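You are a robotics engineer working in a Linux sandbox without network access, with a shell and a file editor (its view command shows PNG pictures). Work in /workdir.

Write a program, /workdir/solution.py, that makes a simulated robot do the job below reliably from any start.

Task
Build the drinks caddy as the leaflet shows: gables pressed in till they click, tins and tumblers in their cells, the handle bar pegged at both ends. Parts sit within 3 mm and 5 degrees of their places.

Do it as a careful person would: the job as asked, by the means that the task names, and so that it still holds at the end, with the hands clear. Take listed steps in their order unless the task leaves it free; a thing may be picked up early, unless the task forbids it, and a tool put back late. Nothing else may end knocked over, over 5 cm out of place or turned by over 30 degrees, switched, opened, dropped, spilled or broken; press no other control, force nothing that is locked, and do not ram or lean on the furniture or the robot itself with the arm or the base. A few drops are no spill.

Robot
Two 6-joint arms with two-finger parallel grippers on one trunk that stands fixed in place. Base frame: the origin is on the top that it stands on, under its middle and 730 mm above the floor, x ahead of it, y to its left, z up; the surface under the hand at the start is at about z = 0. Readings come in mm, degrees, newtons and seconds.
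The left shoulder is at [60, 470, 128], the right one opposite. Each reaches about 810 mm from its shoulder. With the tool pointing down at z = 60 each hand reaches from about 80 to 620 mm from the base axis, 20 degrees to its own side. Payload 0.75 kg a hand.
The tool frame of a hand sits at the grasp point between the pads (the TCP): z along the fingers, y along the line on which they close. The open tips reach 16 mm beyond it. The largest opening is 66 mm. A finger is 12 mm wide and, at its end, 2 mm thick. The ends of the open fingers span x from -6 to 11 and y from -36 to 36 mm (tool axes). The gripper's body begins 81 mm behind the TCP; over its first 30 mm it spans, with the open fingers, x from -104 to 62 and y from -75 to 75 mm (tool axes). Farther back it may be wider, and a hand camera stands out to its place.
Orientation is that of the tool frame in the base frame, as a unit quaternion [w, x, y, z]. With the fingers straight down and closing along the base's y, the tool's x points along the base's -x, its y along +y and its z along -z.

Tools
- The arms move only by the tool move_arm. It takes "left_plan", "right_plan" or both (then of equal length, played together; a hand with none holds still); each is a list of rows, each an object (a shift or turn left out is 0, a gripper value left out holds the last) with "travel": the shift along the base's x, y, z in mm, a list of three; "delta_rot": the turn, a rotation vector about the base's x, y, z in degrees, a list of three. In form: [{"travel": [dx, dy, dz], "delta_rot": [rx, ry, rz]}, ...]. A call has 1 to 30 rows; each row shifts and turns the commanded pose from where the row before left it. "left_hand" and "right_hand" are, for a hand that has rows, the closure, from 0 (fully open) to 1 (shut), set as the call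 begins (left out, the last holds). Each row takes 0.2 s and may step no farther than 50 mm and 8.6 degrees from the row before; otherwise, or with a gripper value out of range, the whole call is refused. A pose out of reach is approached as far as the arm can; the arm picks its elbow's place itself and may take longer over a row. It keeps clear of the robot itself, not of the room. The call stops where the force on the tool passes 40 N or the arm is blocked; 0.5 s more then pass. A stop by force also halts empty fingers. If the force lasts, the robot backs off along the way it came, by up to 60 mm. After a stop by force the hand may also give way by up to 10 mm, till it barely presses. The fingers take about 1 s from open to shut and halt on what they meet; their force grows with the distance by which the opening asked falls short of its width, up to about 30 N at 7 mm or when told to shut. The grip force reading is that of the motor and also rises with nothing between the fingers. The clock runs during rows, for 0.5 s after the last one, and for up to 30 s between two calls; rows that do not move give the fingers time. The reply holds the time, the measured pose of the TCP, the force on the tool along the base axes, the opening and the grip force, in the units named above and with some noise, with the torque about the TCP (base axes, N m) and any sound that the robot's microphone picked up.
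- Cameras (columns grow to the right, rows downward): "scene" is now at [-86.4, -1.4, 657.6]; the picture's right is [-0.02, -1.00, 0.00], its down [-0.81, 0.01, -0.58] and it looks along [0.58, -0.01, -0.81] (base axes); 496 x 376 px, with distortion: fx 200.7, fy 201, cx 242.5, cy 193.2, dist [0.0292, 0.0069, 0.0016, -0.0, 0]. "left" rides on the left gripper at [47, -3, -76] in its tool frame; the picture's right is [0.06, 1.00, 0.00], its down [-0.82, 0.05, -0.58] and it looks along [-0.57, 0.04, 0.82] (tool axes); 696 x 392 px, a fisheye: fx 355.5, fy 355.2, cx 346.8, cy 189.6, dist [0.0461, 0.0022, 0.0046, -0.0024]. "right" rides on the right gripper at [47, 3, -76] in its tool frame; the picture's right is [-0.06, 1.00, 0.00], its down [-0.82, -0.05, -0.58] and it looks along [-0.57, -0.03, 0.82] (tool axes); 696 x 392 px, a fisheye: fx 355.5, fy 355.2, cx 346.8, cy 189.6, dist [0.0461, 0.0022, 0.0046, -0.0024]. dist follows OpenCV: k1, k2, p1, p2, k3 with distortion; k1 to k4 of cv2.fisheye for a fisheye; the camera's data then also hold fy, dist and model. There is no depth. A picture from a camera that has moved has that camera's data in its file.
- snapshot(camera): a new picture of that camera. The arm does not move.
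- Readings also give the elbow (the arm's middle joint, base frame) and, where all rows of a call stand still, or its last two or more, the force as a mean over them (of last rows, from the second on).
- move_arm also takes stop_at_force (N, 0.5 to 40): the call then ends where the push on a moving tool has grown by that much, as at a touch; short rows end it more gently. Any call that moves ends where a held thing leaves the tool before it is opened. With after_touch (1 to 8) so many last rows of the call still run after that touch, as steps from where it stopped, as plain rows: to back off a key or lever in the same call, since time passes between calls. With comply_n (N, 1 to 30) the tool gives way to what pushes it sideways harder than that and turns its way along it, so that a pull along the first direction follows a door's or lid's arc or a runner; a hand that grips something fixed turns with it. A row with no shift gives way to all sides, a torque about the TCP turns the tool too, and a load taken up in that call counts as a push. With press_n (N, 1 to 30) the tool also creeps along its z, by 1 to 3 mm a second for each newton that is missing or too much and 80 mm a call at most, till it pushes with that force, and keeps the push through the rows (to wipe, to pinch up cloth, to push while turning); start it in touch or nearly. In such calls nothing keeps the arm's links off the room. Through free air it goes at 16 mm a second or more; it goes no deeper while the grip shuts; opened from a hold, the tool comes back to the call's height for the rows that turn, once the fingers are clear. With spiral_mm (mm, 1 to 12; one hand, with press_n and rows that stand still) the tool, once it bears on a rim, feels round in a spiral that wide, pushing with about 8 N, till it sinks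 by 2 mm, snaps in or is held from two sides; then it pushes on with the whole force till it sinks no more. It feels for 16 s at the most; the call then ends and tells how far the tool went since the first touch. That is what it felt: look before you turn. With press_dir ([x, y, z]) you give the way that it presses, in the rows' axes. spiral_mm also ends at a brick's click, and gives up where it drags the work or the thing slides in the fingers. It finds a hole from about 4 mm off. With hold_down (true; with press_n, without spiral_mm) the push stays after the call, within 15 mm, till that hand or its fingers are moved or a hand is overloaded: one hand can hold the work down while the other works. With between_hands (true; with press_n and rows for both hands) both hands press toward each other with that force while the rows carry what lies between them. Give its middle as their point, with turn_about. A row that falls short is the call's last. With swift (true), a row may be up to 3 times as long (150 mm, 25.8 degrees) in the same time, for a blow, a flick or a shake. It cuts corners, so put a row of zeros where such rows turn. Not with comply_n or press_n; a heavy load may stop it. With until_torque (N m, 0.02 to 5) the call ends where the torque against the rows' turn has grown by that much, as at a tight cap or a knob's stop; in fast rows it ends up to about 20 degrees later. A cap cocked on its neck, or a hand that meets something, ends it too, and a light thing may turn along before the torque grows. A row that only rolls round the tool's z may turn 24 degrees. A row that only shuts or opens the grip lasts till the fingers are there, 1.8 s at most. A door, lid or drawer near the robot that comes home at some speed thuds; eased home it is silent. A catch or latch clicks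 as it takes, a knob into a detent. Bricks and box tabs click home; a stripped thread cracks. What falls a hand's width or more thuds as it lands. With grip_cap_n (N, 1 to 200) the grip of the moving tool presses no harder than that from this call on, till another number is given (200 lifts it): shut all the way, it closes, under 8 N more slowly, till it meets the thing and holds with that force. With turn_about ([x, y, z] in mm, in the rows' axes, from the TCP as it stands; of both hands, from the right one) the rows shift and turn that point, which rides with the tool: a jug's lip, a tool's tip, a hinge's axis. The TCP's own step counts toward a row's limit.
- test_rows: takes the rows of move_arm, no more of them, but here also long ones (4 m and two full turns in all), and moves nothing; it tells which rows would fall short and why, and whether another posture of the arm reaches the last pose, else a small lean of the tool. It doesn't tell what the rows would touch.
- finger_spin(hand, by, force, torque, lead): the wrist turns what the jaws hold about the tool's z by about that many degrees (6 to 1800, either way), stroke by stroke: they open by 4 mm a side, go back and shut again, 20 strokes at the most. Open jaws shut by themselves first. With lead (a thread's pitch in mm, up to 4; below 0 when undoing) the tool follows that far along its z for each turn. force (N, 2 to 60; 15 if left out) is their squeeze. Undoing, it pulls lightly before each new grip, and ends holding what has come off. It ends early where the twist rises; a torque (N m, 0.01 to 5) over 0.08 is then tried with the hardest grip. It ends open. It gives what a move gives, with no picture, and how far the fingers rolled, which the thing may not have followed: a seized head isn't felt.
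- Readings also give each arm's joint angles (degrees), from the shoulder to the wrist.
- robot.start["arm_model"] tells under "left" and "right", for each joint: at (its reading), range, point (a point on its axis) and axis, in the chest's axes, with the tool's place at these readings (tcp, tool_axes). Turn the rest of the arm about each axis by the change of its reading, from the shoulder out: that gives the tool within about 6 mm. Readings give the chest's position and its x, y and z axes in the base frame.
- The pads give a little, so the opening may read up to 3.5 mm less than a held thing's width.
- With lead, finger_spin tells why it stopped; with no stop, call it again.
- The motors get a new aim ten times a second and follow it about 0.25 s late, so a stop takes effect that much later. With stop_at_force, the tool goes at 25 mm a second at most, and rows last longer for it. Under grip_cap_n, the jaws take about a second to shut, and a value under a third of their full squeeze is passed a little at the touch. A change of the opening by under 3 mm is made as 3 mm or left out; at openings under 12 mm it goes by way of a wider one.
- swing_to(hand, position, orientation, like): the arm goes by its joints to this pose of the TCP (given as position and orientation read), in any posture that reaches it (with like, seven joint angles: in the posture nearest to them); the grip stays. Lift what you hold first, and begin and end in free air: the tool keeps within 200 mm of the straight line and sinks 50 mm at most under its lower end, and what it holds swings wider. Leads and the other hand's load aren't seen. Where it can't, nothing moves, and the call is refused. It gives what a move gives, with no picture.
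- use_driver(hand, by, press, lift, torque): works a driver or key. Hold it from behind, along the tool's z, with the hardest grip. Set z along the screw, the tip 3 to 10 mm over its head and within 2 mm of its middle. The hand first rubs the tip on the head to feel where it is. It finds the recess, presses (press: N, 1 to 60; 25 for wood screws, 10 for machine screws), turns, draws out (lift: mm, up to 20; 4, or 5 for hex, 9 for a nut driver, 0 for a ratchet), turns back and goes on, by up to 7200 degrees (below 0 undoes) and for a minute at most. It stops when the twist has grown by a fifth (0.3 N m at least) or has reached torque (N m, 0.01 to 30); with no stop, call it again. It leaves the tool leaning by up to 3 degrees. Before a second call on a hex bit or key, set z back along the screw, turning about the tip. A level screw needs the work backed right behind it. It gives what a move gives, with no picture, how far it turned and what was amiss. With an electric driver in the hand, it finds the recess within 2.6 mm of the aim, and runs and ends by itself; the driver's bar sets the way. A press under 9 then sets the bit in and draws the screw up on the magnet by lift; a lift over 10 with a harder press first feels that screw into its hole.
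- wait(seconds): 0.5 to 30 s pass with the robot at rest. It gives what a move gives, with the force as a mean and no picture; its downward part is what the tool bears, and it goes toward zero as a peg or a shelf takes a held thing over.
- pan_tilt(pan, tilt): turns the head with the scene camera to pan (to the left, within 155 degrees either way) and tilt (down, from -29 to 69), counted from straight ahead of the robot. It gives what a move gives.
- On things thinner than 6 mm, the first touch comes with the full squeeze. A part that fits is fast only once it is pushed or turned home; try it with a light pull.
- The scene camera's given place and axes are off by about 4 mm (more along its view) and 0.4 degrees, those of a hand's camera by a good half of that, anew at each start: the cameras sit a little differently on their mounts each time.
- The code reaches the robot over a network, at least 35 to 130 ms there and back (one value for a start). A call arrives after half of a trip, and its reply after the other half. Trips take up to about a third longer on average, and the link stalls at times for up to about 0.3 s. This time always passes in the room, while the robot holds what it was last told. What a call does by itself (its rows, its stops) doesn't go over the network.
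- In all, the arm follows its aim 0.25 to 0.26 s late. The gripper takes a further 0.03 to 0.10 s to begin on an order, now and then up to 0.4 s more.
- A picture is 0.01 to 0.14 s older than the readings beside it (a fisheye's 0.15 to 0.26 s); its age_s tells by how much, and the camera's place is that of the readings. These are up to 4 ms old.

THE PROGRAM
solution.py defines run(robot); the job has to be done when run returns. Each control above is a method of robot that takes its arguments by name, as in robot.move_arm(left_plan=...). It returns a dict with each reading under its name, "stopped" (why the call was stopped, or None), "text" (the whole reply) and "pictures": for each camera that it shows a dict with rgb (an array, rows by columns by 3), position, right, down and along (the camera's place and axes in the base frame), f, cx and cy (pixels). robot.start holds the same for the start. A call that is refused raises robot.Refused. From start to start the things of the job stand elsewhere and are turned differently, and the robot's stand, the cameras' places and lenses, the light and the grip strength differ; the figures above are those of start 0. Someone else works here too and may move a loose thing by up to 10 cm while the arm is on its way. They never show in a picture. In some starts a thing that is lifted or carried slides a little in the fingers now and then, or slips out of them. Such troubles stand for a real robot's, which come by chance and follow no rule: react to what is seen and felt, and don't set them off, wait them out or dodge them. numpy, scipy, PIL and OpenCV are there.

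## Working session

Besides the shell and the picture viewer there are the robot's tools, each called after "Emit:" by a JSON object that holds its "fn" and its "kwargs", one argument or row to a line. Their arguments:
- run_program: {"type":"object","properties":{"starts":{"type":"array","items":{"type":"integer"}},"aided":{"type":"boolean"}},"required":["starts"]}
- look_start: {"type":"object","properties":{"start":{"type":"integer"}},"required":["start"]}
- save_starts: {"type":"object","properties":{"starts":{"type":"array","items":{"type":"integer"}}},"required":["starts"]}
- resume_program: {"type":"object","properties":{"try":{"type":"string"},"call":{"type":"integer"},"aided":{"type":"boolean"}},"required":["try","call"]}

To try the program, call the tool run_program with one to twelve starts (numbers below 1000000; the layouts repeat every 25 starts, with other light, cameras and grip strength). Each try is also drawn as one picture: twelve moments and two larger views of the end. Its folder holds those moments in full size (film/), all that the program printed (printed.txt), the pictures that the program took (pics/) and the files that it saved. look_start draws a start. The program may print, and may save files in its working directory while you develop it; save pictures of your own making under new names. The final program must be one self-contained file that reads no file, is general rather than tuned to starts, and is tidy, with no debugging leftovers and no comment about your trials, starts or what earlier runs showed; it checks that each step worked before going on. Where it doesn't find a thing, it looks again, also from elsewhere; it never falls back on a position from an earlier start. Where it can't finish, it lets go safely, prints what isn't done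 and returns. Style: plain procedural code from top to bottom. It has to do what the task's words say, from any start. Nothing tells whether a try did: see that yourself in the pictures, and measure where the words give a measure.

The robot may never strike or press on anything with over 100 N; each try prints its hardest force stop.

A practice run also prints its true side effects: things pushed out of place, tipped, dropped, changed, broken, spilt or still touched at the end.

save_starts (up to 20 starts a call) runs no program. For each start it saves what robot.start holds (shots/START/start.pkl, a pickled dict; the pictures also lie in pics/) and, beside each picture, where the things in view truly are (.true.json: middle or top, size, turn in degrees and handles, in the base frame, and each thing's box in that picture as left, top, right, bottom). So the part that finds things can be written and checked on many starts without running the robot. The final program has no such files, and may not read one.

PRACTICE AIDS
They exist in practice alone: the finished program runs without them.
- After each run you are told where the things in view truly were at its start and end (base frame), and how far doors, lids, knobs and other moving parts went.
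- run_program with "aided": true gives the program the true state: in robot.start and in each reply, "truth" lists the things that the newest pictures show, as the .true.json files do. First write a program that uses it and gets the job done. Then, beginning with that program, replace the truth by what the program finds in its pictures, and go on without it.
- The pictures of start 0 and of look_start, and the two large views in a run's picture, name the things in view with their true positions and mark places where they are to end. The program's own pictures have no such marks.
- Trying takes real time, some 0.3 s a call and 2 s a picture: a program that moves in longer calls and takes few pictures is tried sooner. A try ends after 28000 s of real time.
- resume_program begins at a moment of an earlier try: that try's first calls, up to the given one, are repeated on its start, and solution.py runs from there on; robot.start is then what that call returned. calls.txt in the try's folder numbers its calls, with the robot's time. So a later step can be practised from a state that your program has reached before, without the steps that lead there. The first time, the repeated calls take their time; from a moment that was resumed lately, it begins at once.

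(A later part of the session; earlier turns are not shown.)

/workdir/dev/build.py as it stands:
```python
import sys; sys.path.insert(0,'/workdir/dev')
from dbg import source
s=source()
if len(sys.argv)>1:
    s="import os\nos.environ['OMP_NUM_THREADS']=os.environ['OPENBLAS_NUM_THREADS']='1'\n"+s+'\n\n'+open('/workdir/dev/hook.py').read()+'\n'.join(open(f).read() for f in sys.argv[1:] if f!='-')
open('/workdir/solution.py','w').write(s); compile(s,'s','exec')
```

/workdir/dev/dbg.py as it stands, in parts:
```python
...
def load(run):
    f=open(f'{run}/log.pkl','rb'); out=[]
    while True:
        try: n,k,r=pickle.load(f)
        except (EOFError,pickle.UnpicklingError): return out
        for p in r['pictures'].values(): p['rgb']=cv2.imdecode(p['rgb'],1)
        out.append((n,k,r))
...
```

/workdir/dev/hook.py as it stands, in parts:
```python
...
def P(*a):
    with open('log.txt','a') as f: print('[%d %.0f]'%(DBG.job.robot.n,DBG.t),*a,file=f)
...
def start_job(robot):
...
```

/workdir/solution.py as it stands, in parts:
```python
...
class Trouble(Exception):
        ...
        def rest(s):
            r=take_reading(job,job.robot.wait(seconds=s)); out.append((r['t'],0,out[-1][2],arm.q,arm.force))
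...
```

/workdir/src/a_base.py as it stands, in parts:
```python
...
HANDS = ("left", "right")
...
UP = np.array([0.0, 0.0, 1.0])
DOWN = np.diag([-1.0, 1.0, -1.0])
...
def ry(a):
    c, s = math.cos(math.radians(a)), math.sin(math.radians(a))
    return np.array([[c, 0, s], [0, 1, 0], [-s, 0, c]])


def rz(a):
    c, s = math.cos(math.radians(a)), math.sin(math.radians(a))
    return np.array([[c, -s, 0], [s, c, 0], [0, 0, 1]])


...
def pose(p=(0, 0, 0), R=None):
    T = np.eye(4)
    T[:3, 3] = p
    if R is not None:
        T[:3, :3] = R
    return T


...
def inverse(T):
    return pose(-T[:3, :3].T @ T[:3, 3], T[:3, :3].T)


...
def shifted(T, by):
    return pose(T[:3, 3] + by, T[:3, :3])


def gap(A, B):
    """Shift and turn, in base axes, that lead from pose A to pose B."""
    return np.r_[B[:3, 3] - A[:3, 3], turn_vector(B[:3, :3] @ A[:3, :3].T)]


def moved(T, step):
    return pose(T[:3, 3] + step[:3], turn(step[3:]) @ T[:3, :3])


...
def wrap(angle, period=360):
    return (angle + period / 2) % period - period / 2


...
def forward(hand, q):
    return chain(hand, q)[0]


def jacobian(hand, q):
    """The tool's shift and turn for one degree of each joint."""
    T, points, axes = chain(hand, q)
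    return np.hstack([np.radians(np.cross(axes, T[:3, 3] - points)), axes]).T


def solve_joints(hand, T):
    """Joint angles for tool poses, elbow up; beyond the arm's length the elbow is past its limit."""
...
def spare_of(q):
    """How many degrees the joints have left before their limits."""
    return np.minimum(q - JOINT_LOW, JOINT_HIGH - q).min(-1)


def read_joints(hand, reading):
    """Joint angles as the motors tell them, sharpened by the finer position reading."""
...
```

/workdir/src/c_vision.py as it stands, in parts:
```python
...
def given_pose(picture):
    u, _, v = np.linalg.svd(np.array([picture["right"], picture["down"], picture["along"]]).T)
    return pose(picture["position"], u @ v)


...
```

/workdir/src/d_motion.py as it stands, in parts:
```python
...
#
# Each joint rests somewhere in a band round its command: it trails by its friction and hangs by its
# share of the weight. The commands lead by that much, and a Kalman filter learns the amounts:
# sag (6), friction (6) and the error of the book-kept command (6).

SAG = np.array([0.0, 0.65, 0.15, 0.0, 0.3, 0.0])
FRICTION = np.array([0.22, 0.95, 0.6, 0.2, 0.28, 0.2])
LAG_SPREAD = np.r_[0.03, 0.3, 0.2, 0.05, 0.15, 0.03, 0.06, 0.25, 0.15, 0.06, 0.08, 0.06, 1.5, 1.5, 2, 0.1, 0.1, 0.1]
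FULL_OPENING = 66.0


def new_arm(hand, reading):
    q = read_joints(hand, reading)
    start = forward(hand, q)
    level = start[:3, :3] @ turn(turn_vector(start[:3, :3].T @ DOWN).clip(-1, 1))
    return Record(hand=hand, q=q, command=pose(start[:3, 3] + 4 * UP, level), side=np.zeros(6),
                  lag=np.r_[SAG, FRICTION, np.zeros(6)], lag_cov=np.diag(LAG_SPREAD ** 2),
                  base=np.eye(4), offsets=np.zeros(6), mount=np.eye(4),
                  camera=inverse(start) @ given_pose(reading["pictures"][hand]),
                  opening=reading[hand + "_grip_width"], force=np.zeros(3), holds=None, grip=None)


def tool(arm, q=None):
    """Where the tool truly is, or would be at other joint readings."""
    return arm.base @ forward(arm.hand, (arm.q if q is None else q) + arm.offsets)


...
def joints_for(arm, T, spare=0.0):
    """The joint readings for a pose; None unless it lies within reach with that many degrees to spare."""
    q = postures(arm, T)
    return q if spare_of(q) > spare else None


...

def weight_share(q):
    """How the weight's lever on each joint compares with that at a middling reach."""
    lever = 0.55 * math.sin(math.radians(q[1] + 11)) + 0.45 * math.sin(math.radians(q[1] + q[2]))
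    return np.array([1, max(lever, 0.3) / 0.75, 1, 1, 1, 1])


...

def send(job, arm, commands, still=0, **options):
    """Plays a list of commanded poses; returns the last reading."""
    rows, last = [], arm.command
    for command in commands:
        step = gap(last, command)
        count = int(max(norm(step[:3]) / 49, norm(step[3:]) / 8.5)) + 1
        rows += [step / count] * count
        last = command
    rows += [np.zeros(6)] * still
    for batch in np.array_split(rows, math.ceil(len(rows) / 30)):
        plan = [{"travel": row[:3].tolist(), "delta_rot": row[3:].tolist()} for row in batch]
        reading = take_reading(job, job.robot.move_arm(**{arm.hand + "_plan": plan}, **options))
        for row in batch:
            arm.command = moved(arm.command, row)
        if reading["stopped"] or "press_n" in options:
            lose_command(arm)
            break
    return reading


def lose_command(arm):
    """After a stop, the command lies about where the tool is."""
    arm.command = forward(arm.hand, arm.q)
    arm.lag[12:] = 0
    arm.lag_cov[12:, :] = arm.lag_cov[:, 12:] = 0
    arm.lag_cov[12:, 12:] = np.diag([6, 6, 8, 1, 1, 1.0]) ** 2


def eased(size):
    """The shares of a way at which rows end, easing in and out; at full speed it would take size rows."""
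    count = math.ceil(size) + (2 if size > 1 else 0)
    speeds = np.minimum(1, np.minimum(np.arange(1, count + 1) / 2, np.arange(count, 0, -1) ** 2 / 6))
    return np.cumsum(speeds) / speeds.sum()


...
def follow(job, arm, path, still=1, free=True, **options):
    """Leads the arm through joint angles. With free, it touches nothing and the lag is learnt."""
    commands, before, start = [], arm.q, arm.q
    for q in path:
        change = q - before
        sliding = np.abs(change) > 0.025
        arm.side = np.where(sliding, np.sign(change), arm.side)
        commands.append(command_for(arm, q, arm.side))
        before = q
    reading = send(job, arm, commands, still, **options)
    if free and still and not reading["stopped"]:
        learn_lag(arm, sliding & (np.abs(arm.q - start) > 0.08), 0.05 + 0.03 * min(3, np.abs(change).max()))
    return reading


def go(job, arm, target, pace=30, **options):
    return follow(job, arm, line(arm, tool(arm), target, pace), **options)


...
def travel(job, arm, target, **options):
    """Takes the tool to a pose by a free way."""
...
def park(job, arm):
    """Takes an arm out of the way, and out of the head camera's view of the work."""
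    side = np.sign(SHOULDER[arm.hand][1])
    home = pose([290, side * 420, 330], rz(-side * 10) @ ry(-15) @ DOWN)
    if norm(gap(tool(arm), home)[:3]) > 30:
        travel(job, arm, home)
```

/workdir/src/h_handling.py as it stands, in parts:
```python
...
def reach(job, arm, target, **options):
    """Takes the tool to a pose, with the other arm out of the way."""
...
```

```bash
cd /workdir && export OMP_NUM_THREADS=1 OPENBLAS_NUM_THREADS=1 && cat > dev/id1.py <<'E'
exec(open('/workdir/dev/ov.py').read())
out=pickle.load(open('runs/013_start5/id.pkl','rb'))
c0=out[0][2];q0=out[4][3]
for i,(t,n,c,q,f) in enumerate(out[:53]):
    if n or (i+1<len(out) and out[i+1][1]): print('%.1f'%t,n,'c',(c-c0)[[0,1,2,4]],'q',(q-q0)[[0,1,2,4]],'c-q',(c-q)[[0,1,2,4]],f, 'dp',(forward('left',c)-forward('left',q))[:3,3])
E
python dev/id1.py
```

```text
113.2 1 c [0. 0. 0. 0.] q [-0.08 -0.01  0.28 -0.13] c-q [ 0.27 -0.57 -0.17 -0.7 ] [-4.1  7.  -3.1] dp [ 2.25 -2.59  5.74]
130.3 0 c [0. 0. 0. 0.] q [0. 0. 0. 0.] c-q [ 0.19 -0.57  0.11 -0.83] [ 0.2  1.  -0.9] dp [ 1.31 -2.2   4.35]
131.1 1 c [ 0.08  0.55  0.22 -0.14] q [-0.01 -0.03  0.2  -0.44] c-q [ 0.27  0.01  0.13 -0.53] [ 0.1 -0.9  1.7] dp [ 1.28 -0.74 -0.79]
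137.2 0 c [ 0.08  0.55  0.22 -0.14] q [ 0.03  0.05  0.28 -0.46] c-q [ 0.23 -0.08  0.05 -0.51] [-0.3 -0.4  1.5] dp [ 0.92 -1.23  0.3 ]
138.1 1 c [-0.08 -0.55 -0.22  0.14] q [-0.    0.08  0.26 -0.26] c-q [ 0.11 -1.2  -0.38 -0.43] [ 3.4 -7.3  0.8] dp [ 0.24 -3.65 12.24]
144.2 0 c [-0.08 -0.55 -0.22  0.14] q [-0.09 -0.03  0.19 -0.22] c-q [ 0.2  -1.09 -0.31 -0.47] [ 1.3 -2.5 -1. ] dp [ 0.76 -3.19 10.96]
145.1 1 c [ 0.14  0.99  0.41 -0.25] q [ 0.14 -0.02  0.58 -0.58] c-q [ 0.18  0.43 -0.07 -0.5 ] [-1.7  3.   1.3] dp [ 1.09 -1.51 -3.44]
151.3 0 c [ 0.14  0.99  0.41 -0.25] q [ 0.13  0.23  0.58 -0.47] c-q [ 0.19  0.18 -0.07 -0.62] [-1.2  1.5  2.3] dp [ 1.07 -2.06 -1.31]
152.0 1 c [-0.14 -0.99 -0.41  0.25] q [-0.08  0.25 -0.19  0.27] c-q [ 0.13 -1.81 -0.11 -0.85] [-0.9  3.3 -5.4] dp [ 0.54 -3.93 16.19]
158.2 0 c [-0.14 -0.99 -0.41  0.25] q [-0.12  0.09 -0.44  0.39] c-q [ 0.17 -1.65  0.14 -0.97] [ 2.  -2.7 -2.3] dp [ 1.04 -2.89 13.56]
159.0 1 c [ 0.22  1.65  0.67 -0.42] q [ 0.15  0.49  0.8  -0.6 ] c-q [ 0.26  0.59 -0.02 -0.65] [ 0.7 -2.5  4.2] dp [ 1.76 -1.38 -5.04]
165.1 0 c [ 0.22  1.65  0.67 -0.42] q [ 0.22  0.74  1.   -0.8 ] c-q [ 0.19  0.34 -0.21 -0.46] [0.  0.8 1.9] dp [ 1.34 -1.94 -1.91]
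165.9 1 c [-0.22 -1.65 -0.67  0.42] q [-0.01  0.17 -0.2   0.08] c-q [-0.03 -2.39 -0.37 -0.49] [ 1.2 -0.7 -4.9] dp [-0.59 -4.27 22.53]
172.1 0 c [-0.22 -1.65 -0.67  0.42] q [-0.08 -0.1  -0.6   0.27] c-q [ 0.04 -2.13  0.04 -0.68] [ 0.5 -1.7 -3.5] dp [-0.26 -2.8  18.21]
173.9 6 c [ 0.22  1.65  0.67 -0.42] q [ 0.1   0.63  0.71 -0.73] c-q [ 0.31  0.45  0.08 -0.52] [-1.6  2.9  2.1] dp [ 1.45 -0.61 -4.38]
180.1 0 c [ 0.22  1.65  0.67 -0.42] q [ 0.14  0.82  0.77 -0.62] c-q [ 0.27  0.26  0.01 -0.63] [-0.6  1.4  1.3] dp [ 1.46 -1.44 -2.41]
181.2 3 c [ 0.3   2.2   0.9  -0.56] q [ 0.13  1.09  1.05 -0.8 ] c-q [ 0.35  0.54 -0.04 -0.59] [ 1.2 -1.6  3.5] dp [ 2.33 -0.89 -4.54]
182.2 0 c [ 0.3   2.2   0.9  -0.56] q [ 0.14  1.09  1.11 -0.85] c-q [ 0.35  0.53 -0.1  -0.54] [ 0.8 -2.2  3.5] dp [ 2.35 -1.03 -4.16]
183.4 3 c [ 0.38  2.75  1.12 -0.7 ] q [ 0.29  1.57  1.4  -1.11] c-q [ 0.27  0.61 -0.17 -0.42] [-1.   2.3  2.7] dp [ 1.93 -1.01 -4.45]
184.4 0 c [ 0.38  2.75  1.12 -0.7 ] q [ 0.29  1.63  1.4  -1.12] c-q [ 0.27  0.55 -0.17 -0.41] [-0.4  1.1  1.8] dp [ 1.9  -1.04 -3.95]
185.2 1 c [ 0.41  2.97  1.22 -0.76] q [ 0.31  1.69  1.58 -1.32] c-q [ 0.28  0.71 -0.26 -0.27] [ 0.7 -2.4  3.6] dp [ 2.01 -0.74 -4.89]
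186.2 0 c [ 0.41  2.97  1.22 -0.76] q [ 0.31  1.69  1.65 -1.36] c-q [ 0.29  0.71 -0.33 -0.22] [ 0.6 -1.2  3.8] dp [ 2.12 -0.87 -4.51]
188.8 10 c [-0.22 -1.65 -0.67  0.42] q [-0.3  -0.39  0.    0.  ] c-q [ 0.26 -1.84 -0.57 -0.41] [ 2.4 -3.4 -3. ] dp [ 1.99 -3.5  18.86]
195.0 0 c [-0.22 -1.65 -0.67  0.42] q [-0.32 -0.57 -0.23  0.07] c-q [ 0.28 -1.66 -0.33 -0.48] [ 2.5 -3.3 -3.3] dp [ 1.71 -2.68 16.05]
196.2 3 c [-0.3  -2.2  -0.9   0.56] q [-0.35 -0.64 -0.38  0.36] c-q [ 0.23 -2.13 -0.41 -0.63] [ 1.  -0.4 -6.3] dp [ 1.43 -3.63 20.64]
197.2 0 c [-0.3  -2.2  -0.9   0.56] q [-0.34 -0.68 -0.49  0.42] c-q [ 0.23 -2.09 -0.3  -0.69] [ 0.6 -0.2 -5.6] dp [ 1.28 -3.43 19.73]
```

```bash
cd /workdir && export OMP_NUM_THREADS=1 OPENBLAS_NUM_THREADS=1 && cat > dev/id2.py <<'E'
exec(open('/workdir/dev/ov.py').read())
out=pickle.load(open('runs/013_start5/id.pkl','rb'))
L=[x for x in load('runs/013_start5') if 'left_position' in x[2]]
byt={x[2]['t']:x[2] for x in L}
print(len(out))
rows=[]
for t,n,c,q,f in out:
    r=byt[t]; F=np.array(r.get('left_mean force',r['left_force'])); M=np.array(r['left_ft_torque'])
    J=jacobian('left',q); tau=np.degrees(J[:3].T@F)/1000+J[3:].T@M
    rows.append((t,n,c,q,tau,F))
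half=len(rows)//2
for R in (rows[:half],rows[half:]):
    R=[r for r in R if r[1]==0]
    E=np.array([r[2]-r[3] for r in R]); T=np.array([r[4] for r in R]); C=np.array([r[2] for r in R]); Q=np.array([r[3] for r in R])
    print('q',Q.mean(0)); print('std e',E.std(0),'std tau',T.std(0))
    A=np.c_[E,np.ones(len(E))]; K=np.linalg.lstsq(A,T,rcond=None)[0]; print(K.T,(A@K-T).std(0))
for r in rows[:half]:
    if r[1]==0: print('%.1f'%r[0],r[2]-r[3],r[4])
E
python dev/id2.py
```

```text
126
q [ -64.53   28.93   71.5     3.12   79.47 -123.28]
std e [0.07 1.03 0.21 0.11 0.18 0.18] std tau [0.13 1.4  1.   0.07 0.49 0.03]
[[-0.57 -0.01 -0.22 -0.6  -0.15 -0.   -0.31]
 [ 1.47 -1.22 -1.72  0.45 -2.36 -0.29 -2.12]
 [ 1.02 -0.34 -2.03  0.81 -4.37 -0.3  -2.57]
 [-0.11 -0.01 -0.11 -0.18 -0.04 -0.15 -0.11]
 [ 0.11  0.37 -0.85  0.54 -2.32 -0.14 -0.95]
 [-0.09 -0.   -0.04 -0.06 -0.04 -0.01 -0.05]] [0.06 0.35 0.68 0.04 0.33 0.02]
q [ -49.48  -11.53  102.73    3.09   88.77 -107.88]
std e [0.12 0.79 0.28 0.14 0.16 0.19] std tau [0.12 0.99 0.96 0.08 0.46 0.03]
[[ 0.09  0.06 -0.57 -0.27 -0.7  -0.1  -0.54]
 [-0.02 -0.82 -2.09 -0.16 -1.8  -0.03 -0.88]
 [ 1.12 -0.04 -5.18  1.25 -5.98 -0.44 -3.01]
 [-0.29  0.03 -0.21 -0.34 -0.18  0.06 -0.17]
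 [ 0.71  0.51 -1.42  1.19 -2.1  -0.31 -0.88]
 [-0.04  0.01 -0.05 -0.1  -0.07 -0.02 -0.08]] [0.07 0.13 0.38 0.05 0.11 0.02]
114.7 [ 0.26 -0.54 -0.16 -0.4  -0.71  0.3 ] [-0.09  1.37  2.48 -0.14  1.21 -0.01]
117.2 [ 0.23 -0.54 -0.09 -0.4  -0.72  0.36] [-0.06  0.85  1.64 -0.06  0.79 -0.01]
121.8 [ 0.19 -0.56  0.02 -0.39 -0.8   0.34] [-0.02  0.67  1.22 -0.08  0.55  0.  ]
130.3 [ 0.19 -0.57  0.11 -0.39 -0.83  0.33] [-0.08  0.31  0.62 -0.09  0.32 -0.03]
132.1 [ 0.26 -0.    0.11 -0.49 -0.53  0.1 ] [-0.3  -1.07 -0.76 -0.13 -0.08 -0.01]
133.2 [ 0.23 -0.04  0.13 -0.44 -0.57  0.08] [-0.08 -0.92 -0.66 -0.09 -0.05 -0.02]
134.7 [ 0.24 -0.06  0.09 -0.49 -0.52  0.09] [-0.08 -0.72 -0.46 -0.08 -0.   -0.02]
137.2 [ 0.23 -0.08  0.05 -0.49 -0.51  0.09] [-0.08 -0.68 -0.26 -0.04  0.14  0.  ]
139.1 [ 0.16 -1.17 -0.38 -0.65 -0.4   0.16] [ 0.16  0.7  -0.27  0.08 -0.59  0.02]
140.2 [ 0.17 -1.16 -0.37 -0.65 -0.41  0.16] [ 0.17  0.62 -0.29  0.08 -0.56 -0.02]
141.7 [ 0.17 -1.11 -0.37 -0.65 -0.41  0.16] [ 0.1   0.47 -0.47  0.01 -0.65  0.04]
144.2 [ 0.2  -1.09 -0.31 -0.69 -0.47  0.17] [ 0.15  0.48 -0.46  0.08 -0.64  0.01]
146.2 [ 0.21  0.25 -0.03 -0.35 -0.63 -0.06] [-0.04 -0.16  1.41 -0.07  1.09 -0.01]
147.2 [ 0.2   0.22  0.01 -0.35 -0.65 -0.04] [-0.11 -0.09  1.29 -0.08  0.96 -0.  ]
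148.8 [ 0.2   0.22 -0.06 -0.46 -0.61 -0.06] [-0.01 -0.89 -0.15 -0.05  0.35  0.  ]
151.3 [ 0.19  0.18 -0.07 -0.46 -0.62 -0.06] [-0.03 -0.79 -0.12 -0.    0.33  0.01]
153.1 [ 0.13 -1.78  0.01 -0.62 -0.97 -0.02] [0.08 2.23 2.09 0.07 0.45 0.04]
154.2 [ 0.14 -1.75  0.03 -0.63 -0.94 -0.02] [0.16 2.21 1.87 0.09 0.31 0.06]
155.7 [ 0.17 -1.72  0.1  -0.57 -0.98 -0.01] [ 0.17  1.8   1.13  0.09  0.09 -0.01]
158.2 [ 0.17 -1.65  0.14 -0.51 -0.97 -0.02] [ 0.03  0.95 -0.34  0.08 -0.71 -0.02]
160.0 [ 0.24  0.43 -0.05 -0.35 -0.5   0.11] [-0.09 -1.9  -1.55 -0.08 -0.22 -0.06]
161.1 [ 0.24  0.42 -0.08 -0.35 -0.49  0.11] [-0.23 -1.56 -1.19 -0.09 -0.09 -0.04]
162.6 [ 0.23  0.4  -0.18 -0.35 -0.48  0.11] [-0.26 -1.36 -0.79 -0.09  0.15 -0.01]
165.1 [ 0.19  0.34 -0.21 -0.36 -0.46  0.09] [-0.11 -1.29 -0.62 -0.07  0.23 -0.01]
166.9 [ 0.04 -2.31 -0.19 -0.61 -0.57 -0.26] [ 0.27  2.65  1.51  0.11 -0.22  0.01]
168.0 [ 0.01 -2.25 -0.12 -0.57 -0.66 -0.28] [ 0.1   2.37  1.2   0.1  -0.33  0.06]
169.5 [ 0.05 -2.23 -0.04 -0.56 -0.64 -0.27] [ 0.18  2.16  0.93  0.11 -0.42  0.01]
172.1 [ 0.04 -2.13  0.04 -0.51 -0.68 -0.28] [ 0.05  1.89  0.54  0.05 -0.59  0.02]
174.9 [ 0.29  0.35  0.08 -0.48 -0.56  0.09] [-0.06 -0.69  0.38 -0.02  0.59 -0.06]
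176.0 [ 0.28  0.32  0.09 -0.48 -0.6   0.09] [-0.1  -0.68  0.38 -0.03  0.58 -0.01]
177.5 [ 0.28  0.29  0.09 -0.47 -0.62  0.09] [-0.04 -0.6   0.43 -0.01  0.59 -0.01]
180.1 [ 0.27  0.26  0.01 -0.47 -0.63  0.09] [-0.09 -0.84 -0.09 -0.05  0.26 -0.05]
182.2 [ 0.35  0.53 -0.1  -0.39 -0.54  0.25] [-0.25 -1.71 -1.49 -0.02 -0.21 -0.01]
184.4 [ 0.27  0.55 -0.17 -0.29 -0.41  0.28] [-0.15 -1.27 -0.43 -0.03  0.25 -0.03]
186.2 [ 0.29  0.71 -0.33 -0.27 -0.22  0.35] [-0.13 -1.65 -1.29  0.03 -0.07 -0.01]
189.9 [ 0.26 -1.78 -0.56 -0.57 -0.38  0.4 ] [ 0.04  1.98  0.82 -0.04 -0.44  0.03]
190.9 [ 0.27 -1.78 -0.5  -0.57 -0.38  0.41] [ 0.11  1.87  0.65 -0.03 -0.48  0.  ]
192.5 [ 0.28 -1.74 -0.44 -0.58 -0.37  0.41] [ 0.06  1.89  0.48 -0.03 -0.62 -0.04]
195.0 [ 0.28 -1.66 -0.33 -0.58 -0.48  0.4 ] [ 0.05  1.49  0.18 -0.01 -0.69  0.01]
197.2 [ 0.23 -2.09 -0.3  -0.67 -0.69  0.26] [ 0.11  2.42  1.25 -0.01 -0.25  0.04]
199.4 [ 0.17 -2.09 -0.03 -0.72 -0.72  0.1 ] [ 0.04  2.02  0.67  0.06 -0.59  0.02]
201.2 [ 0.25  0.69 -0.29 -0.37 -0.4   0.18] [-0.1  -1.85 -1.67  0.   -0.32 -0.04]
202.2 [ 0.26  0.65 -0.3  -0.38 -0.42  0.13] [-0.19 -1.63 -1.32 -0.03 -0.13 -0.02]
203.7 [ 0.27  0.68 -0.4  -0.38 -0.4   0.14] [-0.2  -1.29 -0.91  0.    0.03 -0.03]
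206.3 [ 0.27  0.6  -0.43 -0.36 -0.37  0.19] [-0.19 -1.2  -0.65 -0.02  0.16 -0.02]
210.8 [ 0.25  0.54 -0.45 -0.47 -0.39  0.19] [-0.   -0.59  0.26 -0.05  0.51 -0.02]
219.4 [ 0.28  0.42 -0.5  -0.51 -0.38  0.21] [ 0.1  -0.33  0.5   0.01  0.6  -0.01]
235.9 [ 0.32  0.27 -0.5  -0.56 -0.39  0.16] [ 0.06 -0.26  0.37 -0.02  0.42 -0.01]
```

```bash
cd /workdir && cat > dev/x3.py <<'E'
def run(robot):
    job=start_job(robot); arm=job.arms['left']; out=[]
    rng=np.random.default_rng(0)
    for p in ([280,30,170],[260,250,230],[400,200,220]):
        travel(job,arm,pose(p,rz(60)@DOWN),still=2); c0=solve_joints('left',arm.command)
        def to(c,n=1):
            a=solve_joints('left',arm.command); r=send(job,arm,[forward('left',a+(c-a)*(i+1)/n) for i in range(n)],still=1); out.append((r['t'],n,c,arm.q,arm.force,np.sign(c-a)))
        for i in range(30):
            s=rng.choice([-1,1],6); c=c0+rng.uniform(-1,1,6)
            to(c-s*[2,4.5,3,2,2.5,2],3); to(c,6)
    pickle.dump(out,open('id.pkl','wb'))
E
python dev/build.py dev/x3.py; cat dev/resume.txt
```

```text
/workdir/runs/011_start5/cp_44.pkl
```

Emit:
{"fn": "resume_program", "kwargs": {
  "try": "011_start5",
  "call": 44
}}

```text
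start 5: the program ran to its end; ended at 414 s after 183 calls; force stops 0; side effects: none; picture: runs/014_start5/film.png
truly, at the start (base frame, mm): caddy floor middle [263.0, 2.0, 6.0], turned 1.0 degrees; divider middle [165.0, 247.0, 41.0], turned -66.0 degrees; side rail middle [210.0, -261.0, 35.0], turned -97.0 degrees; handle peg middle [352.0, -249.0, 40.0], turned 83.0 degrees; divider middle [184.0, 206.0, 41.0], turned -66.0 degrees; side rail middle [254.0, -267.0, 35.0], turned -97.0 degrees; handle peg middle [305.0, -403.0, 26.0], turned 176.0 degrees; middle rail middle [299.0, -272.0, 35.0], turned -97.0 degrees; handle bar middle [418.0, -42.0, 8.0], turned -95.0 degrees; orange powder tin middle [330.0, 212.0, 44.0], turned -76.0 degrees; steel tumbler middle [491.0, -187.0, 42.0], turned 90.0 degrees; lemon powder tin middle [407.0, 221.0, 44.0], turned -96.0 degrees; steel tumbler middle [496.0, -278.0, 42.0], turned -127.0 degrees; berry powder tin middle [407.0, 324.0, 44.0], turned -31.0 degrees; steel tumbler middle [461.0, -449.0, 42.0], turned -74.0 degrees; gable middle [128.0, 329.0, 89.0], turned -66.0 degrees
truly, at the end (base frame, mm): caddy floor middle [263.0, 2.0, 6.0], turned 1.0 degrees; divider middle [165.0, 247.0, 41.0], turned -66.0 degrees; side rail middle [210.0, -261.0, 35.0], turned -97.0 degrees; handle peg middle [352.0, -249.0, 40.0], turned 83.0 degrees; divider middle [184.0, 206.0, 41.0], turned -66.0 degrees; side rail middle [254.0, -267.0, 35.0], turned -97.0 degrees; handle peg middle [305.0, -403.0, 26.0], turned 176.0 degrees; middle rail middle [299.0, -272.0, 35.0], turned -97.0 degrees; handle bar middle [418.0, -42.0, 8.0], turned -95.0 degrees; orange powder tin middle [330.0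, 212.0, 44.0], turned -76.0 degrees; steel tumbler middle [491.0, -187.0, 42.0], turned 90.0 degrees; lemon powder tin middle [407.0, 221.0, 44.0], turned -96.0 degrees; steel tumbler middle [496.0, -278.0, 42.0], turned -127.0 degrees; berry powder tin middle [407.0, 324.0, 44.0], turned -31.0 degrees; steel tumbler middle [461.0, -449.0, 42.0], turned -74.0 degrees; gable middle [128.0, 329.0, 89.0], turned -66.0 degrees
```

```bash
cd /workdir && export OMP_NUM_THREADS=1 OPENBLAS_NUM_THREADS=1 && cat > dev/id3.py <<'E'
exec(open('/workdir/dev/ov.py').read())
out=pickle.load(open('runs/014_start5/id.pkl','rb'))
for k in range(3):
    R=out[60*k:60*k+60][1::2]
    E=np.array([r[2]-r[3] for r in R]); S=np.array([r[5] for r in R]); Q=np.array([r[3] for r in R])
    A=np.c_[S,np.ones(len(E)),np.linspace(-1,1,len(E))]; K=np.linalg.lstsq(A,E,rcond=None)[0]; print('q',Q.mean(0)); print(K.T,(A@K-E).std(0))
    J=jacobian('left',Q.mean(0)); print('cart resid',((A@K-E)@J.T).std(0))
    if k==0: print(np.c_[S,A@K-E][:30])
E
python dev/id3.py
```

```text
q [ -64.75   29.15   61.66    3.06   89.84 -123.4 ]
[[ 0.13 -0.02 -0.    0.01  0.01 -0.01  0.24  0.01]
 [-0.06  1.26  0.02 -0.01  0.07  0.02 -0.83  0.04]
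 [ 0.05 -0.03  0.37  0.02 -0.13 -0.01 -0.22 -0.1 ]
 [ 0.05 -0.02 -0.02  0.08 -0.03  0.03 -0.58 -0.13]
 [-0.06  0.06  0.01  0.01  0.24  0.02 -0.47  0.13]
 [-0.07 -0.03  0.04  0.04  0.01  0.11  0.06  0.  ]] [0.05 0.13 0.23 0.08 0.17 0.14]
cart resid [0.41 0.48 0.61 0.1  0.09 0.13]
[[ 1.    1.    1.   -1.   -1.   -1.    0.    0.11 -0.1   0.02  0.04  0.31]
 [ 1.    1.   -1.    1.    1.   -1.    0.    0.2  -0.24  0.14  0.1  -0.05]
 [-1.   -1.   -1.   -1.   -1.   -1.   -0.    0.07 -0.2  -0.01  0.05  0.11]
 [ 1.    1.   -1.    1.    1.    1.    0.01 -0.03 -0.04 -0.06 -0.1   0.  ]
 [-1.   -1.    1.    1.   -1.    1.   -0.06  0.08 -0.07  0.06  0.02 -0.1 ]
 [-1.    1.   -1.   -1.    1.    1.   -0.02  0.04 -0.11 -0.06  0.09  0.19]
 [ 1.   -1.    1.   -1.    1.   -1.   -0.04 -0.04 -0.07  0.04  0.24 -0.2 ]
 [ 1.    1.    1.   -1.    1.    1.    0.04 -0.17  0.41 -0.06 -0.13  0.  ]
 [-1.   -1.   -1.    1.   -1.   -1.    0.03 -0.17  0.26 -0.   -0.25 -0.02]
 [-1.   -1.   -1.    1.   -1.    1.   -0.01 -0.1   0.27  0.03 -0.01  0.14]
 [ 1.    1.    1.    1.    1.   -1.    0.01 -0.26  0.13 -0.02 -0.02 -0.08]
 [-1.    1.   -1.   -1.   -1.   -1.    0.11 -0.2   0.46 -0.11 -0.23 -0.12]
 [ 1.   -1.    1.    1.   -1.    1.    0.05  0.06 -0.04 -0.13 -0.05 -0.15]
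 [-1.   -1.   -1.    1.    1.   -1.   -0.06  0.05  0.07  0.03 -0.16 -0.09]
 [-1.    1.   -1.   -1.   -1.   -1.   -0.04  0.15 -0.21  0.01  0.21 -0.24]
 [-1.   -1.   -1.    1.    1.    1.   -0.06 -0.14  0.02  0.12 -0.07 -0.09]
 [ 1.   -1.   -1.    1.    1.   -1.    0.1   0.08 -0.17 -0.12  0.18  0.11]
 [-1.    1.    1.   -1.    1.    1.    0.08  0.32 -0.67  0.05  0.43  0.14]
 [-1.   -1.   -1.    1.    1.    1.   -0.04  0.16 -0.16 -0.1   0.16 -0.02]
 [ 1.    1.    1.   -1.   -1.   -1.   -0.04 -0.02 -0.11  0.08 -0.07  0.1 ]
 [ 1.    1.    1.   -1.    1.   -1.   -0.14  0.01  0.21  0.11 -0.13 -0.22]
 [ 1.    1.    1.   -1.    1.    1.    0.04 -0.12  0.23  0.02 -0.16  0.14]
 [ 1.    1.    1.    1.    1.   -1.    0.   -0.09  0.28 -0.09 -0.17 -0.03]
 [-1.   -1.    1.   -1.    1.    1.    0.05 -0.12  0.14 -0.08 -0.08 -0.05]
 [ 1.    1.   -1.   -1.    1.    1.   -0.03 -0.05  0.11  0.09 -0.21 -0.09]
 [ 1.    1.    1.   -1.   -1.   -1.   -0.01  0.02 -0.09 -0.1  -0.05 -0.07]
 [-1.   -1.   -1.    1.   -1.   -1.    0.03 -0.14  0.2   0.06 -0.15  0.14]
 [ 1.   -1.    1.    1.   -1.    1.   -0.05  0.06 -0.1   0.11  0.11 -0.12]
 [ 1.    1.   -1.    1.   -1.   -1.   -0.01  0.08 -0.26 -0.03  0.39  0.03]
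 [ 1.   -1.    1.    1.    1.   -1.    0.05  0.15 -0.15 -0.01  0.01  0.33]]
q [ -49.43  -12.59  103.58    3.58   88.24 -107.47]
[[ 0.12 -0.03  0.02 -0.01  0.   -0.04  0.28 -0.08]
 [-0.    0.9  -0.02 -0.01 -0.03 -0.02 -0.22  0.  ]
 [-0.04 -0.03  0.47 -0.02  0.02  0.    0.02 -0.04]
 [-0.01  0.02 -0.01  0.05 -0.01  0.04 -0.59 -0.09]
 [ 0.04  0.01 -0.04  0.01  0.19  0.01 -0.5   0.12]
 [ 0.02 -0.04 -0.01  0.06  0.03  0.07  0.09 -0.01]] [0.12 0.11 0.15 0.09 0.14 0.13]
cart resid [0.45 0.47 0.51 0.1  0.09 0.09]
q [-39.39  16.11  71.93   2.87  92.8  -97.7 ]
[[ 0.11  0.   -0.03 -0.01  0.01  0.    0.06 -0.01]
 [-0.    1.16 -0.03  0.03  0.07 -0.02 -0.7  -0.06]
 [ 0.04 -0.03  0.42 -0.02 -0.07  0.05 -0.29 -0.01]
 [ 0.03 -0.01  0.06  0.09  0.01  0.01 -0.55  0.07]
 [-0.04  0.01  0.    0.01  0.2  -0.03  0.    0.04]
 [-0.03 -0.03  0.01 -0.05  0.    0.16 -0.18 -0.02]] [0.08 0.13 0.21 0.13 0.15 0.13]
cart resid [0.54 0.49 0.62 0.15 0.1  0.11]
```

```bash
cd /workdir && export OMP_NUM_THREADS=1 OPENBLAS_NUM_THREADS=1 && cat > dev/id3.py <<'E'
exec(open('/workdir/dev/ov.py').read())
out=pickle.load(open('runs/014_start5/id.pkl','rb'))
for k in range(3):
    R=out[60*k:60*k+60][1::2]
    E=np.array([r[2]-r[3] for r in R]); S=np.array([r[5] for r in R]); Q=np.array([r[3] for r in R])
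    F=np.array([np.polyfit(S[:,j],E[:,j],1)[0] for j in range(6)]); J=jacobian('left',Q.mean(0)); X=(E-S*F)@J.T
    print('F',F,'share',weight_share(Q.mean(0))[1],'mean',X.mean(0),'std',X.std(0),'autocorr',[round(np.corrcoef(X[1:,j],X[:-1,j])[0,1],2) for j in range(6)])
    R=out[60*k:60*k+60][0::2]
    E=np.array([r[2]-r[3] for r in R]); S=np.array([r[5] for r in R]); X2=(E-S*F)@J.T; print('   fast moves',X2.mean(0),X2.std(0),np.array([np.polyfit(S[:,j],E[:,j],1)[0] for j in range(6)]))
# all runs: free moves, book-kept command, regress
for run in ['011_start5','011_start13','010_start13','010_start5']:
  L=[x for x in load('runs/'+run) if x[0]!='note']
  for h in HANDS:
    arm=new_arm(h,L[0][2]); C=arm.command; rows=[]; seg=0
    for i,(n,k,r) in enumerate(L):
        if h+'_position' not in r: continue
        plan=k.get(h+'_plan',[]); cs=[solve_joints(h,C)]
        for row in plan: C=moved(C,np.r_[row['travel'],row['delta_rot']]); cs.append(solve_joints(h,C))
        q=read_joints(h,r)
        if (r['stopped'] or 'press_n' in k) and plan: C=forward(h,q); seg+=1; continue
        if len(plan)>4 and i<100:
            s=np.zeros(6); Fm=np.array([.12,1.1,.4,.08,.2,.11])
            for d in np.diff(cs,axis=0): s=(s+d/Fm).clip(-1,1)
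            rows.append((seg,gap(forward(h,q+s*Fm*weight_share(q)),C)))
    for sg in range(seg+1):
        X=np.array([x for s,x in rows if s==sg])
        if len(X): print(run,h,sg,len(X),X.mean(0),X.std(0))
E
python dev/id3.py
```

```text
F [0.12 1.26 0.36 0.09 0.25 0.14] share 1.0727681098136344 mean [ 0.87 -1.78  8.25 -1.63 -0.12  0.16] std [0.52 0.67 0.7  0.13 0.13 0.15] autocorr [np.float64(-0.19), np.float64(0.22), np.float64(-0.28), np.float64(-0.02), np.float64(0.1), np.float64(-0.04)]
   fast moves [ 0.82 -1.36  7.67 -1.58 -0.07  0.16] [0.74 0.76 1.09 0.18 0.13 0.15] [0.1  1.29 0.31 0.11 0.18 0.2 ]
F [0.12 0.89 0.47 0.08 0.2  0.08] share 0.5795594636156017 mean [ 0.26 -1.35  0.99 -0.89  0.    0.14] std [0.66 0.51 0.59 0.12 0.13 0.13] autocorr [np.float64(0.49), np.float64(-0.17), np.float64(0.0), np.float64(0.03), np.float64(0.38), np.float64(-0.07)]
   fast moves [ 0.58 -1.53  0.61 -0.91  0.05  0.14] [0.54 0.61 0.83 0.14 0.13 0.15] [0.13 0.83 0.42 0.1  0.19 0.14]
F [0.11 1.15 0.41 0.09 0.21 0.16] share 0.9337956117578701 mean [-0.88 -1.1   6.77 -1.06 -0.43  0.21] std [0.65 0.56 0.72 0.16 0.12 0.12] autocorr [np.float64(-0.01), np.float64(-0.09), np.float64(0.05), np.float64(0.04), np.float64(0.09), np.float64(0.05)]
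   fast moves [-0.88 -0.96  6.91 -1.09 -0.47  0.18] [0.74 0.77 0.76 0.11 0.14 0.13] [0.15 1.2  0.33 0.12 0.16 0.18]
011_start5 left 0 20 [ 0.9  -1.77  1.77 -0.93 -1.    0.13] [1.54 1.38 5.51 0.71 0.48 0.22]
011_start5 left 1 12 [-0.21  0.18 -3.84 -0.37 -0.2  -0.18] [0.54 1.14 3.76 0.64 1.18 0.2 ]
011_start5 right 0 14 [ 0.79  1.51  6.9   0.85 -0.72 -0.28] [1.18 1.5  4.44 0.69 0.56 0.24]
011_start13 left 0 10 [ 0.53 -0.47  5.73 -0.75 -0.53  0.09] [1.07 0.96 4.51 0.69 0.56 0.21]
011_start13 right 0 2 [-0.96 -0.06  1.3   0.49 -1.   -0.23] [0.86 1.69 3.71 0.61 0.02 0.03]
010_start13 left 0 1 [-2.65  0.76  2.    0.02 -0.5   0.01] [0. 0. 0. 0. 0. 0.]
010_start13 right 0 1 [-1.65  2.53 -3.33 -0.18 -0.71 -0.15] [0. 0. 0. 0. 0. 0.]
010_start5 left 0 1 [-2.97 -0.03 -0.9   0.24 -0.89  0.24] [0. 0. 0. 0. 0. 0.]
010_start5 right 0 1 [-0.77  1.15  3.35  0.09 -0.68 -0.34] [0. 0. 0. 0. 0. 0.]
```

```bash
cd /workdir && cp -r src bak/src_ctx3 && python - <<'E'
import re
s=open('src/d_motion.py').read()
a=s.index('# Each joint rests'); b=s.index('def tool(')
s=s[:a]+'''# Each joint rests somewhere in a band round its command: it trails by its friction and hangs by its
# share of the weight. The commands lead by that much, and a Kalman filter learns the amounts:
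# sag (6), friction (6) and the error of the book-kept command (6).

SAG = np.array([0.0, 0.8, 0.25, 0.0, 0.3, 0.0])
FRICTION = np.array([0.12, 1.15, 0.4, 0.08, 0.2, 0.12])
LAG_SPREAD = np.r_[0.1, 0.3, 0.2, 0.2, 0.2, 0.1, 0.2 * FRICTION, 3, 3, 6, 0.5, 0.5, 0.5]
SCATTER = np.array([0.55, 0.55, 0.55, 0.12, 0.12, 0.12])
FULL_OPENING = 66.0


def new_arm(hand, reading):
    q = read_joints(hand, reading)
    arm = Record(hand=hand, q=q, lag=np.r_[SAG, FRICTION, np.zeros(6)], lag_cov=np.diag(LAG_SPREAD ** 2),
                 base=np.eye(4), offsets=np.zeros(6), mount=np.eye(4),
                 camera=inverse(forward(hand, q)) @ given_pose(reading["pictures"][hand]),
                 opening=reading[hand + "_grip_width"], force=np.zeros(3), holds=None, grip=None)
    lose_command(arm)
    return arm


'''+s[b:]
a=s.index('def weight_share'); b=s.index('def send(')
s=s[:a]+'''def weight_shares(q):
    """How each joint's sag and friction compare with those at a middling reach."""
    lever = (0.55 * math.sin(math.radians(q[1] + 11)) + 0.45 * math.sin(math.radians(q[1] + q[2]))) / 0.75
    return np.array([1, lever, 1, 1, 1, 1]), np.array([1, 0.4 + 0.6 * abs(lever), 1, 1, 1, 1])


def command_for(arm, q, side):
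    """The command under which the joints come to rest at q, when they get there from that side."""
    hanging, rubbing = weight_shares(q)
    return moved(forward(arm.hand, q + side * rubbing * arm.lag[6:12] - hanging * arm.lag[:6]), -arm.lag[12:])


def learn_lag(arm, sliding, distance):
    """Updates the lag model from the joints that were sliding when the arm came to rest."""
    aimed = solve_joints(arm.hand, moved(arm.command, arm.lag[12:]))
    if spare_of(aimed) < -5:
        return
    hanging, rubbing = weight_shares(arm.q)
    to_joints = np.linalg.inv(jacobian(arm.hand, arm.q))
    arm.lag_cov[12:, 12:] += np.diag((0.35 + min(distance, 300) / 90) * SCATTER) ** 2
    H = np.hstack([np.diag(hanging), -np.diag(rubbing * arm.side), to_joints])
    miss = wrap(arm.q - aimed) - H[:, :12] @ arm.lag[:12]
    noise = to_joints * SCATTER ** 2 @ to_joints.T + np.diag(np.where(sliding, 0.03, FRICTION) ** 2)
    gain = arm.lag_cov @ H.T @ np.linalg.inv(H @ arm.lag_cov @ H.T + noise)
    arm.lag = arm.lag + gain @ miss
    arm.lag[6:12] = arm.lag[6:12].clip(0.4 * FRICTION, 2 * FRICTION)
    arm.lag_cov = arm.lag_cov - gain @ H @ arm.lag_cov


'''+s[b:]
a=s.index('def lose_command'); b=s.index('def eased(')
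s=s[:a]+'''def lose_command(arm):
    """Where the command is not known, it is taken to be the one that holds the arm where it is."""
    arm.side = np.zeros(6)
    arm.lag[12:] = arm.lag_cov[12:, :] = arm.lag_cov[:, 12:] = 0
    arm.lag_cov[12:, 12:] = np.diag(LAG_SPREAD[12:]) ** 2
    arm.command = command_for(arm, arm.q, arm.side)


'''+s[b:]
s=s.replace('''learn_lag(arm, sliding & (np.abs(arm.q - start) > 0.08), 0.05 + 0.03 * min(3, np.abs(change).max()))''',
'''learn_lag(arm, (arm.q - start) * arm.side > 0.1, 7 * np.abs(arm.q - start).max())''')
s=s.replace('''        change = q - before
        sliding = np.abs(change) > 0.025
        arm.side = np.where(sliding, np.sign(change), arm.side)
        commands.append(command_for(arm, q, arm.side))
        before = q
''','''        arm.side = (arm.side + (q - before) / (0.03 + 0.1 * FRICTION)).clip(-1, 1)
        commands.append(command_for(arm, q, arm.side))
        before = q
''')
open('src/d_motion.py','w').write(s)
E
cat > dev/x3.py <<'E'
def run(robot):
    job=start_job(robot); rng=np.random.default_rng(0)
    for h,sg in (('left',1),('right',-1)):
        arm=job.arms[h]; E=[]
        for i in range(12):
            T=pose([rng.uniform(220,380),sg*rng.uniform(-20,250),rng.uniform(130,200)],rz(rng.uniform(-80,80))@ry(rng.choice([0,0,-15,-30]))@DOWN)
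            if joints_for(arm,T,8) is None or joints_for(arm,shifted(T,-20*UP),8) is None: continue
            try: travel(job,arm,T,still=2)
            except Trouble: continue
            e=[gap(T,tool(arm))]; T=shifted(T,rng.normal(size=3)*[2,2,0])
            for d in (-12,-17,-22,-27):
                go(job,arm,shifted(T,d*UP),pace=6,still=1); e.append(gap(shifted(T,d*UP),tool(arm)))
            go(job,arm,shifted(T,10*UP),pace=8,still=1); e.append(gap(shifted(T,10*UP),tool(arm)))
            E.append(e); P(h,np.array(e)[:,:3].round(1).tolist())
        P(h,'rms\n',np.sqrt((np.array(E)**2).mean(0)),arm.lag); park(job,arm)
E
python dev/build.py dev/x3.py
```

```text
(no output)
```

Emit:
{"fn": "run_program", "kwargs": {
  "starts": [5]
}}

```text
start 5: the program ran to its end; ended at 354 s after 190 calls; force stops 0; side effects: none; picture: runs/015_start5/film.png
truly, at the start (base frame, mm): caddy floor middle [263.0, 2.0, 6.0], turned 1.0 degrees; divider middle [165.0, 247.0, 41.0], turned -66.0 degrees; side rail middle [210.0, -261.0, 35.0], turned -97.0 degrees; handle peg middle [352.0, -249.0, 40.0], turned 83.0 degrees; divider middle [184.0, 206.0, 41.0], turned -66.0 degrees; side rail middle [254.0, -267.0, 35.0], turned -97.0 degrees; handle peg middle [305.0, -403.0, 26.0], turned 176.0 degrees; middle rail middle [299.0, -272.0, 35.0], turned -97.0 degrees; handle bar middle [418.0, -42.0, 8.0], turned -95.0 degrees; orange powder tin middle [330.0, 212.0, 44.0], turned -76.0 degrees; steel tumbler middle [491.0, -187.0, 42.0], turned 90.0 degrees; lemon powder tin middle [407.0, 221.0, 44.0], turned -96.0 degrees; steel tumbler middle [496.0, -278.0, 42.0], turned -127.0 degrees; berry powder tin middle [407.0, 324.0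, 44.0], turned -31.0 degrees; steel tumbler middle [461.0, -449.0, 42.0], turned -74.0 degrees; gable middle [128.0, 329.0, 89.0], turned -66.0 degrees
truly, at the end (base frame, mm): caddy floor middle [263.0, 2.0, 6.0], turned 1.0 degrees; divider middle [165.0, 247.0, 41.0], turned -66.0 degrees; side rail middle [210.0, -261.0, 35.0], turned -97.0 degrees; handle peg middle [352.0, -249.0, 40.0], turned 83.0 degrees; divider middle [184.0, 206.0, 41.0], turned -66.0 degrees; side rail middle [254.0, -267.0, 35.0], turned -97.0 degrees; handle peg middle [305.0, -403.0, 26.0], turned 176.0 degrees; middle rail middle [299.0, -272.0, 35.0], turned -97.0 degrees; handle bar middle [418.0, -42.0, 8.0], turned -95.0 degrees; orange powder tin middle [330.0, 212.0, 44.0], turned -76.0 degrees; steel tumbler middle [491.0, -187.0, 42.0], turned 90.0 degrees; lemon powder tin middle [407.0, 221.0, 44.0], turned -96.0 degrees; steel tumbler middle [496.0, -278.0, 42.0], turned -127.0 degrees; berry powder tin middle [407.0, 324.0, 44.0], turned -31.0 degrees; steel tumbler middle [461.0, -449.0, 42.0], turned -74.0 degrees; gable middle [128.0, 329.0, 89.0], turned -66.0 degrees
```

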